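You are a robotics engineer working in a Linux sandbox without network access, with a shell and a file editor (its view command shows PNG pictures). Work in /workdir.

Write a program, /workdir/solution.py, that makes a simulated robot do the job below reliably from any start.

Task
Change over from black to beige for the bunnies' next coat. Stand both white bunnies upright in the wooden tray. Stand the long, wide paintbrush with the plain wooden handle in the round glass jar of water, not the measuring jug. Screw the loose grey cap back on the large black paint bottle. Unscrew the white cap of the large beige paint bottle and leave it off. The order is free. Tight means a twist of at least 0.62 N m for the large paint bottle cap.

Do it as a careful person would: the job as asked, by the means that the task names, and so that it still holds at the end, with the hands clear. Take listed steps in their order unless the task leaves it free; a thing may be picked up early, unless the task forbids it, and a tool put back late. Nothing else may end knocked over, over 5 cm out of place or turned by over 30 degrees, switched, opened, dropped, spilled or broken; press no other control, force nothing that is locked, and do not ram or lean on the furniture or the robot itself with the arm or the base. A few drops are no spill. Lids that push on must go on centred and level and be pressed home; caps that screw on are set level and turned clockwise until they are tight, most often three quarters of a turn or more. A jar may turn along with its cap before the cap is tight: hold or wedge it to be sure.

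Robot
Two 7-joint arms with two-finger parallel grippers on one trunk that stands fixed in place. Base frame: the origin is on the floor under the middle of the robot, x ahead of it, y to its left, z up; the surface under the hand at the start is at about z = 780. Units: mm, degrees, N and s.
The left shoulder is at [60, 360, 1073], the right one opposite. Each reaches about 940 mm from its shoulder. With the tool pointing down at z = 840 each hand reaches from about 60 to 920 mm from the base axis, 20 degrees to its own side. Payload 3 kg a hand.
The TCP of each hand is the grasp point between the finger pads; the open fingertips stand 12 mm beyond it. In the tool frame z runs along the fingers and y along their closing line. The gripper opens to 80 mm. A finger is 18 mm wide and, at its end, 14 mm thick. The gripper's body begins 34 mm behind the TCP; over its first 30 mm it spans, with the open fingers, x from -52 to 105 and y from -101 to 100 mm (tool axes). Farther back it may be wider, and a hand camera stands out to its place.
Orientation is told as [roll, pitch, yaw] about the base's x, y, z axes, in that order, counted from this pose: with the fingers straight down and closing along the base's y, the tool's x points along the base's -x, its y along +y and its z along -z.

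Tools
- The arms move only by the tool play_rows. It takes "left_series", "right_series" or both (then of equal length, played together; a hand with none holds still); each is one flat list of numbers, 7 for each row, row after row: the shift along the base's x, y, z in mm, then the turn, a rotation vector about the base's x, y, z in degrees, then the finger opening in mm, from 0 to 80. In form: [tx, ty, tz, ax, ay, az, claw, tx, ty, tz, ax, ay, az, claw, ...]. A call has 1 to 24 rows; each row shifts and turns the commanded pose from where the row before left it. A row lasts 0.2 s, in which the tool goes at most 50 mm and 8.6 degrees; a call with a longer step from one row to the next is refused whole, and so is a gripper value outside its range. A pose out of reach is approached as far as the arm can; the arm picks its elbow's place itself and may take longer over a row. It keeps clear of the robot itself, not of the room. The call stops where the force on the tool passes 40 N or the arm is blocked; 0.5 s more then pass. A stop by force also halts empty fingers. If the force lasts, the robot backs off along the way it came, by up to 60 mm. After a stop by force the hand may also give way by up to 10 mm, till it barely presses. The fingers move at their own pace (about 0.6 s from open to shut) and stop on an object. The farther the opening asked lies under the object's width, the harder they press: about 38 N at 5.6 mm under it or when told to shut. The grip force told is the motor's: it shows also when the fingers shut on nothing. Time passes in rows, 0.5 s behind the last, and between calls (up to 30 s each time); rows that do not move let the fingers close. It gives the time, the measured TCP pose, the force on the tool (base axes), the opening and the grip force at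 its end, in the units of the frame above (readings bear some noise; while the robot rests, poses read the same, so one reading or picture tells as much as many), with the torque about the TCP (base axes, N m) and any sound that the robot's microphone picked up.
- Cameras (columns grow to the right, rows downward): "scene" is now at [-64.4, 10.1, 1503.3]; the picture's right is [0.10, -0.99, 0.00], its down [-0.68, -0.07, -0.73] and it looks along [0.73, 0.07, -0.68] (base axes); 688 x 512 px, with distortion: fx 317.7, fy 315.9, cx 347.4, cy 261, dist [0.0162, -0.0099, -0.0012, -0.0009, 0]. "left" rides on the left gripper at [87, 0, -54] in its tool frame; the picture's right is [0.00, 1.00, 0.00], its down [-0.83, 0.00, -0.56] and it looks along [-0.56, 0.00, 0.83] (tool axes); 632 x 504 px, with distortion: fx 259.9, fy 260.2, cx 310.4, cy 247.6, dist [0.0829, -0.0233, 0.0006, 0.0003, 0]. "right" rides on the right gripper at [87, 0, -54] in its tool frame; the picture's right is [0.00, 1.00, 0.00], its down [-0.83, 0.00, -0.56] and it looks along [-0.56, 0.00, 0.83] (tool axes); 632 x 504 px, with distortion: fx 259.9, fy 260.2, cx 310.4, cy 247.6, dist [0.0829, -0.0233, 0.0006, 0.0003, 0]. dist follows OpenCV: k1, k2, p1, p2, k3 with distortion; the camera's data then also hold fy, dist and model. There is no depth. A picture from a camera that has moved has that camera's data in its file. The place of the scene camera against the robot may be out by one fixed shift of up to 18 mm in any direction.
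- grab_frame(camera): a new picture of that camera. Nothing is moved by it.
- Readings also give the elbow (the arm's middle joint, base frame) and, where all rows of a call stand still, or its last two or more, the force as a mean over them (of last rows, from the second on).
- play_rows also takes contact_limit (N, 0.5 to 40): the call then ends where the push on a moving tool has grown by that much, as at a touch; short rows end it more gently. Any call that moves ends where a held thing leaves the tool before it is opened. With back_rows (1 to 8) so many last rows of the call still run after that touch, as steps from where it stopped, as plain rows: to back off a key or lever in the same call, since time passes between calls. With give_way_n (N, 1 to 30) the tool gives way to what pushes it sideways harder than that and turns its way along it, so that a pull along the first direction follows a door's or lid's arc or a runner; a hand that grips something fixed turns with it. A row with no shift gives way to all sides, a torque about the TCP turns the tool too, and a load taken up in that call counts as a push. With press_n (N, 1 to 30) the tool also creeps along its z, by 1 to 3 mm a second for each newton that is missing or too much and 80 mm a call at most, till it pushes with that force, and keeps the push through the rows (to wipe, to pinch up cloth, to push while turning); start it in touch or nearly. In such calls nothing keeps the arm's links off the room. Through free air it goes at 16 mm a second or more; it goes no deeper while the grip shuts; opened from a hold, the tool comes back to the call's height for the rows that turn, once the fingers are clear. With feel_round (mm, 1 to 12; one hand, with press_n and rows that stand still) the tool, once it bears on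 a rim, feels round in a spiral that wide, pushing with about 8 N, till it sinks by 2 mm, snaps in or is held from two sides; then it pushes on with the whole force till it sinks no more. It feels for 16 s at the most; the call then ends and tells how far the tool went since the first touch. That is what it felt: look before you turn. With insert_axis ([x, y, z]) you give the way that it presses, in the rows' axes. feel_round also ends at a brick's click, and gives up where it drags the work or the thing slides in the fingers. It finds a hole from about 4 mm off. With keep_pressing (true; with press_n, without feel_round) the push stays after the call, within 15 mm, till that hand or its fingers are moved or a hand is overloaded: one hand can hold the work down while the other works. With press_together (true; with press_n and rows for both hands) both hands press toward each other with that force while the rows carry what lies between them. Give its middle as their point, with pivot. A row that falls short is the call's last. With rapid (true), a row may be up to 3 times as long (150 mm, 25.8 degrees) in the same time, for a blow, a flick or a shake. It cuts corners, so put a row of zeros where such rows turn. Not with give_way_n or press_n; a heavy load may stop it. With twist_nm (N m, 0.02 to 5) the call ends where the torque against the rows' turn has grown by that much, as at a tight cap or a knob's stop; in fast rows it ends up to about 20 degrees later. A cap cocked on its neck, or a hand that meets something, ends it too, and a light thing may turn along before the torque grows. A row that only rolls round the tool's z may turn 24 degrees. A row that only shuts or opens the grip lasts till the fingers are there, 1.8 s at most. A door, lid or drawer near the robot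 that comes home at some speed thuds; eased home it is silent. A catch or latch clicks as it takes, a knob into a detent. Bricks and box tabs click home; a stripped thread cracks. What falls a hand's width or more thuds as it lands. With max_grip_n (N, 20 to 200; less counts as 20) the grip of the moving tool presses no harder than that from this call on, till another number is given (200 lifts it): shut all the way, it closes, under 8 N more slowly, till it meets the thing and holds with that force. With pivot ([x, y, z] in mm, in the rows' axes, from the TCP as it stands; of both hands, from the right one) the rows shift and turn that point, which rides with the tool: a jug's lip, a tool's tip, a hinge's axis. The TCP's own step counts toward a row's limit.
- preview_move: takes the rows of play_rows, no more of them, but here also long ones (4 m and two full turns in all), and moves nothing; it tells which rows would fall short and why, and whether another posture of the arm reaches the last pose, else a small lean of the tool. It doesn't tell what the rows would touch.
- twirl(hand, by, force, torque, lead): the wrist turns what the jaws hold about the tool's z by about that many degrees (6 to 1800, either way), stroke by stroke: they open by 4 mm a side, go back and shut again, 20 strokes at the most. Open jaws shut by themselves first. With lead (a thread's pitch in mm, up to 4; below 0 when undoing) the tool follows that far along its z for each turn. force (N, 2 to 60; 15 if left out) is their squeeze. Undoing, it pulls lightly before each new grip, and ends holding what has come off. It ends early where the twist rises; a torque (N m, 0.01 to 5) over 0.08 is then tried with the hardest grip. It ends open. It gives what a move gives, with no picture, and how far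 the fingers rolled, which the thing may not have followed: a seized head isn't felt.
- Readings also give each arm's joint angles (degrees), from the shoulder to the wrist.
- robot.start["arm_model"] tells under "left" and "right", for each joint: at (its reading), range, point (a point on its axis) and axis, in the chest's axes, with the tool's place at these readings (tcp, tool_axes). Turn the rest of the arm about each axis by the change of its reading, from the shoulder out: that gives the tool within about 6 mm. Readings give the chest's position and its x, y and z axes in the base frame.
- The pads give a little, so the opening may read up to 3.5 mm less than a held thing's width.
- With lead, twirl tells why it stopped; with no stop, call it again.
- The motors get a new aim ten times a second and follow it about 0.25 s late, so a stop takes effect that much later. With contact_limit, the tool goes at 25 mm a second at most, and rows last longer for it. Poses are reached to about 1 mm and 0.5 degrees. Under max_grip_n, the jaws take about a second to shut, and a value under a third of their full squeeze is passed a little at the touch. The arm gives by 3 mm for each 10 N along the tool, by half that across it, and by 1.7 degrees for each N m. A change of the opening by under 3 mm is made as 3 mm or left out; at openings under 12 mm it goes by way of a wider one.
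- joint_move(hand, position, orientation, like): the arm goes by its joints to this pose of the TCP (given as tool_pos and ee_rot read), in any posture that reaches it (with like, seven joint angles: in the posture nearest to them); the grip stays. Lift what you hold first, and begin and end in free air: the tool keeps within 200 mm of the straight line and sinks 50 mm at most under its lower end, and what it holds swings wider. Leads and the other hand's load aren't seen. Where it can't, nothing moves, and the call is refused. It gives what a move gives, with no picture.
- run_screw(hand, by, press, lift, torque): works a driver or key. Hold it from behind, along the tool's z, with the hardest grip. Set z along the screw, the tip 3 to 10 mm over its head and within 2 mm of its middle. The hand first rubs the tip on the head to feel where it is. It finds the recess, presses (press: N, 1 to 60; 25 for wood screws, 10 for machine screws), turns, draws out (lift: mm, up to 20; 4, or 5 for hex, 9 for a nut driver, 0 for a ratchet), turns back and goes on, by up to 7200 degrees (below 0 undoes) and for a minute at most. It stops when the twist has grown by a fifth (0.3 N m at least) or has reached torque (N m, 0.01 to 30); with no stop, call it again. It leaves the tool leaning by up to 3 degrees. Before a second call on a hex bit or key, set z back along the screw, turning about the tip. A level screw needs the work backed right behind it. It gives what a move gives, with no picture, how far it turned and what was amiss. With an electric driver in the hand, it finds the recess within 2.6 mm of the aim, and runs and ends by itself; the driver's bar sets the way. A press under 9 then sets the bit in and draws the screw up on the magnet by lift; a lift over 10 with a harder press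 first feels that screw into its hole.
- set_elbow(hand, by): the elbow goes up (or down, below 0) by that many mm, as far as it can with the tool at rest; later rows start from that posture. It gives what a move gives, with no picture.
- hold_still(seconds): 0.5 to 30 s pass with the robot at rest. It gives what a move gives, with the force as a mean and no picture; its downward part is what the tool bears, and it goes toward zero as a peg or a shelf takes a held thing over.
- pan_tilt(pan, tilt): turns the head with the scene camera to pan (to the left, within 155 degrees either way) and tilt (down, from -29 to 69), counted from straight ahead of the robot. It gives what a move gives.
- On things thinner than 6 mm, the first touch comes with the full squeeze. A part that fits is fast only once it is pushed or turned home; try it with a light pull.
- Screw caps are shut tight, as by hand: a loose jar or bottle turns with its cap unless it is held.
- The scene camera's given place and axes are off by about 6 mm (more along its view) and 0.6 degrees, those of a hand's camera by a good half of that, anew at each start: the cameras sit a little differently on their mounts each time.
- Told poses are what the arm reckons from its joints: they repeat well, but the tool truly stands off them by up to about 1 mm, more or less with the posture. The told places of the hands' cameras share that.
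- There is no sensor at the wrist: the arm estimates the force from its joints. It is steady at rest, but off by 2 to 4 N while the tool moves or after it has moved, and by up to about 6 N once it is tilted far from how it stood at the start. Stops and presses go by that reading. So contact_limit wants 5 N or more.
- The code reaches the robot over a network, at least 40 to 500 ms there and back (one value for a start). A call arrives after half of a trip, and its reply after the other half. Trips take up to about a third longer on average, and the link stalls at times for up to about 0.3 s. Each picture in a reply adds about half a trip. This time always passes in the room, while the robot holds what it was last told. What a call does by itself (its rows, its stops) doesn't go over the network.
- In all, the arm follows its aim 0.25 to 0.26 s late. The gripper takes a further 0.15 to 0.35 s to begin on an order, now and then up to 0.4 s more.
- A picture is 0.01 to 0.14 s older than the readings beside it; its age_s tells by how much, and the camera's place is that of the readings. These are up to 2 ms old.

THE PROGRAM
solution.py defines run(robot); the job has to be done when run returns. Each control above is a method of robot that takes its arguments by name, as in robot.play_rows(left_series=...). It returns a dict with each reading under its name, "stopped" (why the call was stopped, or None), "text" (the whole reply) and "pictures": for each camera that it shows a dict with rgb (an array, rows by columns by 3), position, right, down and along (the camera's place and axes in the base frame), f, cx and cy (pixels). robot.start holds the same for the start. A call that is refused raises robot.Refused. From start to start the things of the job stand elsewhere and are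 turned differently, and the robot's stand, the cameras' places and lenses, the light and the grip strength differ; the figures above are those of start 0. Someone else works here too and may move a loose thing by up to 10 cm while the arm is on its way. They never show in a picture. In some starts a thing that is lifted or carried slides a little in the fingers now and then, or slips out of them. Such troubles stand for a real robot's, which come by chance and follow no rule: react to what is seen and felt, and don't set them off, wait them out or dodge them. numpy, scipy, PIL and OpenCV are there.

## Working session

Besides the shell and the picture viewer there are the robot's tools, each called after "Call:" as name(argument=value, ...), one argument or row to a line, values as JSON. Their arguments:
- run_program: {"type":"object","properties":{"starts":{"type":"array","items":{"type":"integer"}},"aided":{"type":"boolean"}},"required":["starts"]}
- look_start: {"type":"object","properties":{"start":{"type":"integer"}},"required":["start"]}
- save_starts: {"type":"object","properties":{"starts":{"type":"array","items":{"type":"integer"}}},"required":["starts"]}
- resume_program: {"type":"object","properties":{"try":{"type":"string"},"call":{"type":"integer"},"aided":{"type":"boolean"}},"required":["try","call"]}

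Start 0 reads:
time: 0.0
left_tool_pos: [517.0, 172.1, 1124.2]
left_ee_rot: [0.0, 0.0, 0.0]
left_ft_force: [0.0, 0.0, 0.0]
left_torque: [0.0, 0.0, 0.0]
left_opening: 80.0
left_grip_force: 0.1
left_joint angles: [16.2, -11.3, 5.7, 123.3, 1.2, 67.9, 21.4]
left_elbow: [76.1, 346.8, 1399.2]
right_tool_pos: [510.5, -325.2, 1181.4]
right_ee_rot: [0.0, 0.0, 0.0]
right_ft_force: [0.0, 0.0, 0.0]
right_torque: [0.0, 0.0, 0.0]
right_opening: 80.0
right_grip_force: 0.0
right_joint angles: [-0.5, -19.8, 4.2, 123.3, 1.5, 76.4, 3.1]
right_elbow: [30.8, -354.0, 1398.0]
chest position: [-0.1, 0.0, 1072.9]
chest axes: [[1.0, 0.0, 0.0], [0.0, 1.0, 0.0], [0.0, 0.0, 1.0]]
head pan, tilt: [5.8, 43.2]
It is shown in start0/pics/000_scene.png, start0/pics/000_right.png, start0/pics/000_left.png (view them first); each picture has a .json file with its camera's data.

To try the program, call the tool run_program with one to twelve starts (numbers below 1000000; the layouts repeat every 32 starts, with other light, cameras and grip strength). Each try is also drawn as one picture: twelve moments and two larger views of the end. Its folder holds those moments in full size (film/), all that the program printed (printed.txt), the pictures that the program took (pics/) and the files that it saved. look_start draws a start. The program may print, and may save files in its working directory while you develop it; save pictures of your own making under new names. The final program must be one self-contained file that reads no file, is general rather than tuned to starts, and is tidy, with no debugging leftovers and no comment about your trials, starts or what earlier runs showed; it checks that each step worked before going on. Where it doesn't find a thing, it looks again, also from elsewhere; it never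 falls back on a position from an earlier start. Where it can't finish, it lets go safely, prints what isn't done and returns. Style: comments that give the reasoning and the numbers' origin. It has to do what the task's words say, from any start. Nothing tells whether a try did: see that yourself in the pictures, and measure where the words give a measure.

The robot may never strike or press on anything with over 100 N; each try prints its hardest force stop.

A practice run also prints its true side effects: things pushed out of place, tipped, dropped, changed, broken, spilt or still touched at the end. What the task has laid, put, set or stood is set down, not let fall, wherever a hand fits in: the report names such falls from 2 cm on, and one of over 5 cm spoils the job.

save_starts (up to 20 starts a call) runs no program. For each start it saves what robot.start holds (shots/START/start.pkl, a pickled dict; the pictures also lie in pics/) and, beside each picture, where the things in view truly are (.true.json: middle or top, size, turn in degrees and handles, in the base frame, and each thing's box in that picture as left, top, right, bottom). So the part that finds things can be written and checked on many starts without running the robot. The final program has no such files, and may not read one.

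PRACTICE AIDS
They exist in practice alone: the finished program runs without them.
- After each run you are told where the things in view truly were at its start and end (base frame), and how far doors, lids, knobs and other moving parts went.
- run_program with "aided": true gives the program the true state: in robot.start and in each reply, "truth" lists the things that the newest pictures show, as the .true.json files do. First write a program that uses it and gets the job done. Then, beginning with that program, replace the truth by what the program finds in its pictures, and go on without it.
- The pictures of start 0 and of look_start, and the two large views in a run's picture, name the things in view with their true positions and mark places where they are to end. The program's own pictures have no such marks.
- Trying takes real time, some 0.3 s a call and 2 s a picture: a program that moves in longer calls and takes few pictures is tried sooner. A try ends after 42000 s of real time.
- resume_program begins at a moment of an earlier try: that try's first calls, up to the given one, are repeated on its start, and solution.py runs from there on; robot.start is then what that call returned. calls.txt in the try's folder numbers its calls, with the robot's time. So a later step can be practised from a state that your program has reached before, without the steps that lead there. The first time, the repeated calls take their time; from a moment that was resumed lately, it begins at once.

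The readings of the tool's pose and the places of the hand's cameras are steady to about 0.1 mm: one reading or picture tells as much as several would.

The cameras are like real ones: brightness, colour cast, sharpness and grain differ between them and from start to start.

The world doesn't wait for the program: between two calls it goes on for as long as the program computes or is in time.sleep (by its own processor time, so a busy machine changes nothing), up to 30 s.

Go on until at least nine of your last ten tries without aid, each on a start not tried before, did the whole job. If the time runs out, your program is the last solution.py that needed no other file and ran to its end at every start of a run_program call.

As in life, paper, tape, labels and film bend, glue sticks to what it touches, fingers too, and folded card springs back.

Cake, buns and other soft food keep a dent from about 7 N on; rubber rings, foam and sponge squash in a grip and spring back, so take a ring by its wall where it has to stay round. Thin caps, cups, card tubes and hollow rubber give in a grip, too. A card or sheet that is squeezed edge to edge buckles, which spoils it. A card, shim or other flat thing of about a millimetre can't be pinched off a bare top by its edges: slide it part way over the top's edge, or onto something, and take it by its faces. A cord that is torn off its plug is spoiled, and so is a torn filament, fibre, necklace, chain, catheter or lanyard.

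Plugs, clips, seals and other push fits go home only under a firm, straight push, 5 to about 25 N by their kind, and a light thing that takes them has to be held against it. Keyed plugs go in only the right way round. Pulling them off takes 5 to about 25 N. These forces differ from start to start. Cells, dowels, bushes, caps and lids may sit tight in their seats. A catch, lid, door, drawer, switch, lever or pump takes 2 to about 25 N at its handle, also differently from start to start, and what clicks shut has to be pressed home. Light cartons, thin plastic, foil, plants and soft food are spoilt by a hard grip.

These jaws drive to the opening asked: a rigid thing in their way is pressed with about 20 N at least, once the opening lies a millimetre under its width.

```bash
cd /workdir; ls -laR . | head -50; cat start0/pics/*.json; nproc; free -g; python3 -c "import cv2, scipy, numpy; print(cv2.__version__, scipy.__version__, numpy.__version__)"; pip list 2>/dev/null
```

```text
.:
total 16
drwxr-xr-x  4 agent agent 4096 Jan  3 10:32 .
drwxr-xr-x 22 root  root  4096 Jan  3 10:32 ..
drwxr-xr-x  2 agent agent 4096 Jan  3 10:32 pics
drwxr-xr-x  3 agent agent 4096 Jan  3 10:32 start0

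./pics:
total 8
drwxr-xr-x 2 agent agent 4096 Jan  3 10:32 .
drwxr-xr-x 4 agent agent 4096 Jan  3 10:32 ..

./start0:
total 12
drwxr-xr-x 3 agent agent 4096 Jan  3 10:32 .
drwxr-xr-x 4 agent agent 4096 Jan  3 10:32 ..
drwxr-xr-x 2 agent agent 4096 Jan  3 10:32 pics

./start0/pics:
total 1284
drwxr-xr-x 2 agent agent   4096 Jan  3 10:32 .
drwxr-xr-x 3 agent agent   4096 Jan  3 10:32 ..
-rw-r--r-- 1 agent agent    271 Jan  1  1970 000_left.json
-rw-r--r-- 1 agent agent 368813 Jan  1  1970 000_left.png
-rw-r--r-- 1 agent agent    271 Jan  1  1970 000_right.json
-rw-r--r-- 1 agent agent 410444 Jan  1  1970 000_right.png
-rw-r--r-- 1 agent agent    275 Jan  1  1970 000_scene.json
-rw-r--r-- 1 agent agent 504582 Jan  1  1970 000_scene.png
{"position": [429.1, 171.5, 1177.7], "right": [0.0009, 1.0, -0.0008], "down": [0.8271, -0.0003, 0.562], "along": [0.562, -0.0011, -0.8271], "f": 259.9, "cx": 310.4, "cy": 247.6, "fy": 260.2, "dist": [0.0829, -0.0233, 0.0006, 0.0003, 0], "model": "radial", "age_s": 0.025}{"position": [424.3, -325.1, 1234.5], "right": [0.0007, 1.0, -0.0015], "down": [0.827, 0.0002, 0.5621], "along": [0.5621, -0.0017, -0.827], "f": 259.9, "cx": 310.4, "cy": 247.6, "fy": 260.2, "dist": [0.0829, -0.0233, 0.0006, 0.0003, 0], "model": "radial", "age_s": 0.024}{"position": [-64.4, 10.1, 1503.3], "right": [0.1012, -0.9949, 0.0], "down": [-0.6809, -0.0693, -0.7291], "along": [0.7254, 0.0738, -0.6844], "f": 317.7, "cx": 347.4, "cy": 261.0, "fy": 315.9, "dist": [0.0162, -0.0099, -0.0012, -0.0009, 0], "model": "radial", "age_s": 0.029}2
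               total        used        free      shared  buff/cache   available
Mem:               3           0           3           0           0           3
Swap:              0           0           0
4.12.0 1.16.1 2.3.5
```

View /workdir/start0/pics/000_scene.png

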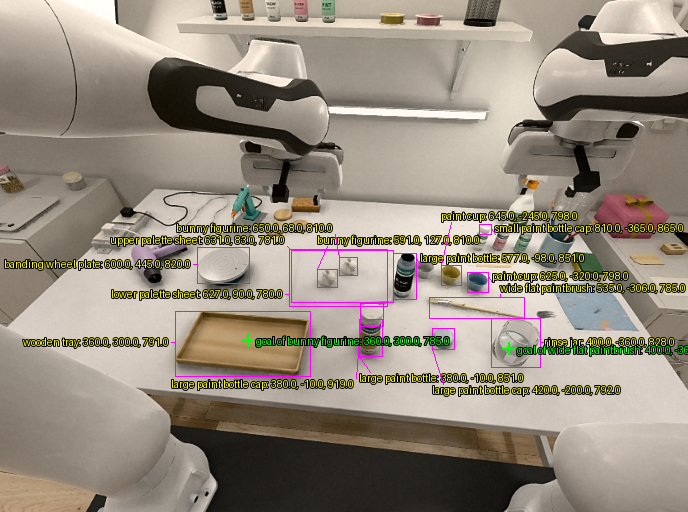

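View /workdir/start0/pics/000_right.png

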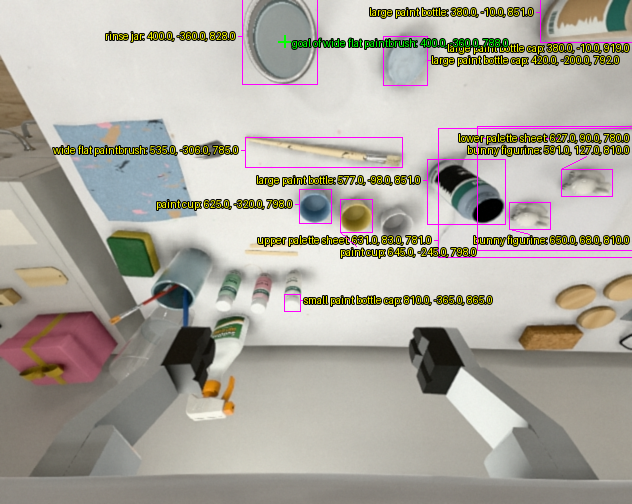

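View /workdir/start0/pics/000_left.png

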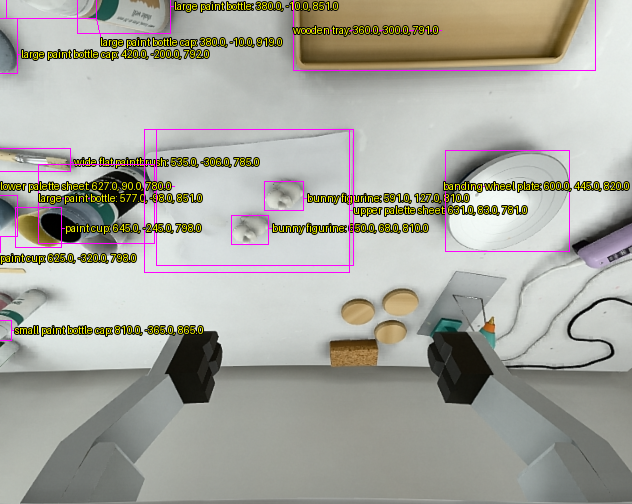

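Call:
save_starts(
  starts=[0,1,2,3,4,5,6,7,8,9,10,11,12,13,14,15,16,17,18,19],
)

```text
shots/0: start.pkl, pics/000_scene.true.json, pics/000_right.true.json, pics/000_left.true.json
shots/1: start.pkl, pics/000_scene.true.json, pics/000_right.true.json, pics/000_left.true.json
shots/2: start.pkl, pics/000_scene.true.json, pics/000_right.true.json, pics/000_left.true.json
shots/3: start.pkl, pics/000_scene.true.json, pics/000_right.true.json, pics/000_left.true.json
shots/4: start.pkl, pics/000_scene.true.json, pics/000_right.true.json, pics/000_left.true.json
shots/5: start.pkl, pics/000_scene.true.json, pics/000_right.true.json, pics/000_left.true.json
shots/6: start.pkl, pics/000_scene.true.json, pics/000_right.true.json, pics/000_left.true.json
shots/7: start.pkl, pics/000_scene.true.json, pics/000_right.true.json, pics/000_left.true.json
shots/8: start.pkl, pics/000_scene.true.json, pics/000_right.true.json, pics/000_left.true.json
shots/9: start.pkl, pics/000_scene.true.json, pics/000_right.true.json, pics/000_left.true.json
shots/10: start.pkl, pics/000_scene.true.json, pics/000_right.true.json, pics/000_left.true.json
shots/11: start.pkl, pics/000_scene.true.json, pics/000_right.true.json, pics/000_left.true.json
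shots/12: start.pkl, pics/000_scene.true.json, pics/000_right.true.json, pics/000_left.true.json
shots/13: start.pkl, pics/000_scene.true.json, pics/000_right.true.json, pics/000_left.true.json
shots/14: start.pkl, pics/000_scene.true.json, pics/000_right.true.json, pics/000_left.true.json
shots/15: start.pkl, pics/000_scene.true.json, pics/000_right.true.json, pics/000_left.true.json
shots/16: start.pkl, pics/000_scene.true.json, pics/000_right.true.json, pics/000_left.true.json
shots/17: start.pkl, pics/000_scene.true.json, pics/000_right.true.json, pics/000_left.true.json
shots/18: start.pkl, pics/000_scene.true.json, pics/000_right.true.json, pics/000_left.true.json
shots/19: start.pkl, pics/000_scene.true.json, pics/000_right.true.json, pics/000_left.true.json
```

```bash
cd /workdir; ls -R shots/0; python3 -c "
import json,pickle
for t in json.load(open('shots/0/pics/000_scene.true.json')).items() if isinstance(json.load(open('shots/0/pics/000_scene.true.json')),dict) else json.load(open('shots/0/pics/000_scene.true.json')): print(t)
s=pickle.load(open('shots/0/start.pkl','rb'))
for k,v in s.items():
    if k=='pictures':
        for c,p in v.items(): print(c,{a:(b if a!='rgb' else b.shape) for a,b in p.items()})
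    else: print(k,v)
"
```

```text
shots/0:
pics
start.pkl

shots/0/pics:
000_left.json
000_left.png
000_left.true.json
000_right.json
000_right.png
000_right.true.json
000_scene.json
000_scene.png
000_scene.true.json
('time_s', 0.0)
('things', [{'name': 'bunny figurine', 'centre': [591.0, 127.0, 810.0], 'size': [58.0, 37.0, 59.0], 'yaw': 90.0, 'tilt': 0, 'foot_top_z': [780.0, 840.0], 'box': [317, 269, 337, 287]}, {'name': 'wooden tray', 'top': [360.0, 300.0, 785.0], 'size': [276.0, 126.0], 'yaw': -90.0}, {'name': 'bunny figurine', 'centre': [650.0, 68.0, 810.0], 'size': [58.0, 37.0, 59.0], 'yaw': 91.0, 'tilt': 0, 'foot_top_z': [780.0, 840.0], 'box': [339, 257, 357, 275]}, {'name': 'wide flat paintbrush', 'centre': [535.0, -306.0, 785.0], 'size': [259.0, 15.0, 13.0], 'yaw': 82.0, 'tilt': 1, 'foot_top_z': [776.0, 794.0], 'box': [429, 297, 524, 318]}, {'name': 'rinse jar', 'centre': [400.0, -360.0, 828.0], 'size': [80.0, 80.0, 96.0], 'yaw': -90.0, 'tilt': 0, 'foot_top_z': [780.0, 876.0], 'box': [491, 318, 540, 367]}, {'name': 'large paint bottle', 'centre': [577.0, -98.0, 851.0], 'size': [50.0, 50.0, 143.0], 'yaw': -112.0, 'tilt': 0, 'foot_top_z': [780.0, 923.0], 'box': [393, 253, 416, 299]}, {'name': 'large paint bottle', 'centre': [380.0, -10.0, 851.0], 'size': [50.0, 50.0, 143.0], 'yaw': -90.0, 'tilt': 0, 'foot_top_z': [780.0, 923.0], 'box': [359, 319, 382, 356]}, {'name': 'large paint bottle cap', 'centre': [380.0, -10.0, 919.0], 'size': [51.0, 51.0, 24.0], 'yaw': -90.0, 'tilt': 0, 'foot_top_z': [907.0, 931.0], 'box': [360, 303, 383, 326]}, {'name': 'lower palette sheet', 'centre': [627.0, 90.0, 780.0], 'corners': [[736.0, -47.0, 780.0], [735.0, 240.0, 786.0], [505.0, 226.0, 783.0], [530.0, -50.0, 780.0]], 'top_z': 786.0, 'own_corners': [[505.0, 226.0, 783.0], [518.0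, -39.0, 781.0], [742.0, -41.0, 780.0], [735.0, 240.0, 786.0]], 'lies_open': 1.0, 'box': [289, 249, 387, 306]}, {'name': 'upper palette sheet', 'centre': [631.0, 83.0, 781.0], 'corners': [[749.0, -54.0, 785.0], [734.0, 238.0, 787.0], [504.0, 220.0, 783.0], [541.0, -69.0, 785.0]], 'top_z': 789.0, 'own_corners': [[504.0, 220.0, 783.0], [535.0, -63.0, 786.0], [749.0, -54.0, 785.0], [734.0, 238.0, 787.0]], 'lies_open': 1.0, 'box': [291, 250, 393, 302]}, {'name': 'wooden tray', 'centre': [360.0, 300.0, 791.0], 'size': [300.0, 150.0, 22.0], 'yaw': -90.0, 'tilt': 0, 'foot_top_z': [780.0, 802.0], 'box': [175, 311, 310, 376]}, {'name': 'paint cup', 'centre': [625.0, -320.0, 798.0], 'size': [57.0, 56.0, 37.0], 'yaw': -90.0, 'tilt': 0, 'foot_top_z': [780.0, 817.0], 'box': [467, 272, 488, 292]}, {'name': 'large paint bottle cap', 'centre': [420.0, -200.0, 792.0], 'size': [51.0, 51.0, 24.0], 'yaw': -90.0, 'tilt': 0, 'foot_top_z': [780.0, 804.0], 'box': [432, 328, 454, 349]}, {'name': 'paint cup', 'centre': [645.0, -245.0, 798.0], 'size': [57.0, 56.0, 37.0], 'yaw': -90.0, 'tilt': 0, 'foot_top_z': [780.0, 817.0], 'box': [441, 265, 461, 285]}, {'name': 'banding wheel plate', 'centre': [600.0, 445.0, 820.0], 'handles': [[525.0, 445.0, 820.0]], 'moves': 'turns', 'axis': [0.0, 0.0, 1.0], 'pivot': [600.0, 445.0, 820.0], 'now': 0.0, 'shut_open': [0.0, 360.0], 'box': [197, 247, 249, 283]}, {'name': 'small paint bottle cap', 'centre': [810.0, -365.0, 865.0], 'size': [32.0, 32.0, 19.0], 'yaw': -76.0, 'tilt': 0, 'foot_top_z': [856.0, 875.0], 'box': [479, 224, 491, 234]}])
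stopped None
text time: 0.0
left_tool_pos: [517.0, 172.1, 1124.2]
left_ee_rot: [0.0, 0.0, 0.0]
left_ft_force: [0.0, 0.0, 0.0]
left_torque: [0.0, 0.0, 0.0]
left_opening: 80.0
left_grip_force: 0.1
left_joint angles: [16.2, -11.3, 5.7, 123.3, 1.2, 67.9, 21.4]
left_elbow: [76.1, 346.8, 1399.2]
right_tool_pos: [510.5, -325.2, 1181.4]
right_ee_rot: [0.0, 0.0, 0.0]
right_ft_force: [0.0, 0.0, 0.0]
right_torque: [0.0, 0.0, 0.0]
right_opening: 80.0
right_grip_force: 0.0
right_joint angles: [-0.5, -19.8, 4.2, 123.3, 1.5, 76.4, 3.1]
right_elbow: [30.8, -354.0, 1398.0]
chest position: [-0.1, 0.0, 1072.9]
chest axes: [[1.0, 0.0, 0.0], [0.0, 1.0, 0.0], [0.0, 0.0, 1.0]]
head pan, tilt: [5.8, 43.2]
time 0.0
left_tool_pos [517.0, 172.1, 1124.2]
left_ee_rot [0.0, 0.0, 0.0]
left_ft_force [0.0, 0.0, 0.0]
left_torque [0.0, 0.0, 0.0]
left_opening 80.0
left_grip_force 0.1
left_joint angles [16.2, -11.3, 5.7, 123.3, 1.2, 67.9, 21.4]
left_elbow [76.1, 346.8, 1399.2]
right_tool_pos [510.5, -325.2, 1181.4]
right_ee_rot [0.0, 0.0, 0.0]
right_ft_force [0.0, 0.0, 0.0]
right_torque [0.0, 0.0, 0.0]
right_opening 80.0
right_grip_force 0.0
right_joint angles [-0.5, -19.8, 4.2, 123.3, 1.5, 76.4, 3.1]
right_elbow [30.8, -354.0, 1398.0]
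chest position [-0.1, 0.0, 1072.9]
chest axes [[1.0, 0.0, 0.0], [0.0, 1.0, 0.0], [0.0, 0.0, 1.0]]
head pan, tilt [5.8, 43.2]
scene {'position': array([ -64.4,   10.1, 1503.3]), 'right': array([ 0.1012, -0.9949,  0.    ]), 'down': array([-0.6809, -0.0693, -0.7291]), 'along': array([ 0.7254,  0.0738, -0.6844]), 'f': 317.7, 'cx': 347.4, 'cy': 261.0, 'fy': 315.9, 'dist': array([ 0.0162, -0.0099, -0.0012, -0.0009,  0.    ]), 'model': 'radial', 'age_s': 0.029, 'rgb': (512, 688, 3)}
right {'position': array([ 424.3, -325.1, 1234.5]), 'right': array([ 7.0e-04,  1.0e+00, -1.5e-03]), 'down': array([8.270e-01, 2.000e-04, 5.621e-01]), 'along': array([ 0.5621, -0.0017, -0.827 ]), 'f': 259.9, 'cx': 310.4, 'cy': 247.6, 'fy': 260.2, 'dist': array([ 0.0829, -0.0233,  0.0006,  0.0003,  0.    ]), 'model': 'radial', 'age_s': 0.024, 'rgb': (504, 632, 3)}
left {'position': array([ 429.1,  171.5, 1177.7]), 'right': array([ 9.e-04,  1.e+00, -8.e-04]), 'down': array([ 8.271e-01, -3.000e-04,  5.620e-01]), 'along': array([ 0.562 , -0.0011, -0.8271]), 'f': 259.9, 'cx': 310.4, 'cy': 247.6, 'fy': 260.2, 'dist': array([ 0.0829, -0.0233,  0.0006,  0.0003,  0.    ]), 'model': 'radial', 'age_s': 0.025, 'rgb': (504, 632, 3)}
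arm_model {'left': {'at': [16.25, -11.3, 5.72, 123.3, 1.16, 67.94, 21.44], 'range': [[-164.0, 164.0], [-99.0, 99.0], [-164.0, 164.0], [6.0, 174.0], [-164.0, 164.0], [-33.0, 179.0], [-209.0, 119.0]], 'point': [[60.0, 360.0, 0.0], [60.0, 360.0, 0.0], [0.5, 377.3, 309.9], [75.5, 346.9, 326.0], [435.1, 204.1, 258.3], [435.1, 204.1, 258.3], [517.1, 172.1, 151.3]], 'axis': [[0.0, 0.0, -1.0], [0.2797, 0.9601, 0.0], [0.1882, -0.0548, -0.9806], [0.3722, 0.928, 0.0195], [-0.863, 0.3382, 0.3754], [0.3652, 0.9309, 0.0008], [-0.0005, -0.0007, 1.0]], 'slides': [False, False, False, False, False, False, False], 'tcp': [517.1, 172.1, 51.3], 'tool_axes': [[-1.0, -0.0004, -0.0005], [-0.0004, 1.0, 0.0007], [0.0005, 0.0007, -1.0]]}, 'right': {'at': [-0.51, -19.77, 4.24, 123.29, 1.48, 76.41, 3.11], 'range': [[-164.0, 164.0], [-99.0, 99.0], [-164.0, 164.0], [6.0, 174.0], [-164.0, 164.0], [-33.0, 179.0], [-209.0, 119.0]], 'point': [[60.0, -360.0, 0.0], [60.0, -360.0, 0.0], [-46.9, -359.1, 297.4], [30.6, -353.6, 325.2], [422.5, -330.0, 315.3], [422.5, -330.0, 315.3], [510.4, -325.2, 208.3]], 'axis': [[0.0, 0.0, 1.0], [0.0089, 1.0, 0.0], [-0.3382, 0.003, 0.9411], [-0.0608, 0.9978, -0.025], [0.9706, 0.0532, -0.2347], [-0.0547, 0.9985, 0.0], [0.0004, 0.0, -1.0]], 'slides': [False, False, False, False, False, False, False], 'tcp': [510.5, -325.2, 108.3], 'tool_axes': [[-1.0, -0.0005, -0.0004], [-0.0005, 1.0, 0.0], [0.0004, 0.0, -1.0]]}}
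```

Call:
save_starts(
  starts=[20,21,22,23,24,25,26,27,28,29,30,31],
)

```text
shots/20: start.pkl, pics/000_scene.true.json, pics/000_right.true.json, pics/000_left.true.json
shots/21: start.pkl, pics/000_scene.true.json, pics/000_right.true.json, pics/000_left.true.json
shots/22: start.pkl, pics/000_scene.true.json, pics/000_right.true.json, pics/000_left.true.json
shots/23: start.pkl, pics/000_scene.true.json, pics/000_right.true.json, pics/000_left.true.json
shots/24: start.pkl, pics/000_scene.true.json, pics/000_right.true.json, pics/000_left.true.json
shots/25: start.pkl, pics/000_scene.true.json, pics/000_right.true.json, pics/000_left.true.json
shots/26: start.pkl, pics/000_scene.true.json, pics/000_right.true.json, pics/000_left.true.json
shots/27: start.pkl, pics/000_scene.true.json, pics/000_right.true.json, pics/000_left.true.json
shots/28: start.pkl, pics/000_scene.true.json, pics/000_right.true.json, pics/000_left.true.json
shots/29: start.pkl, pics/000_scene.true.json, pics/000_right.true.json, pics/000_left.true.json
shots/30: start.pkl, pics/000_scene.true.json, pics/000_right.true.json, pics/000_left.true.json
shots/31: start.pkl, pics/000_scene.true.json, pics/000_right.true.json, pics/000_left.true.json
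```

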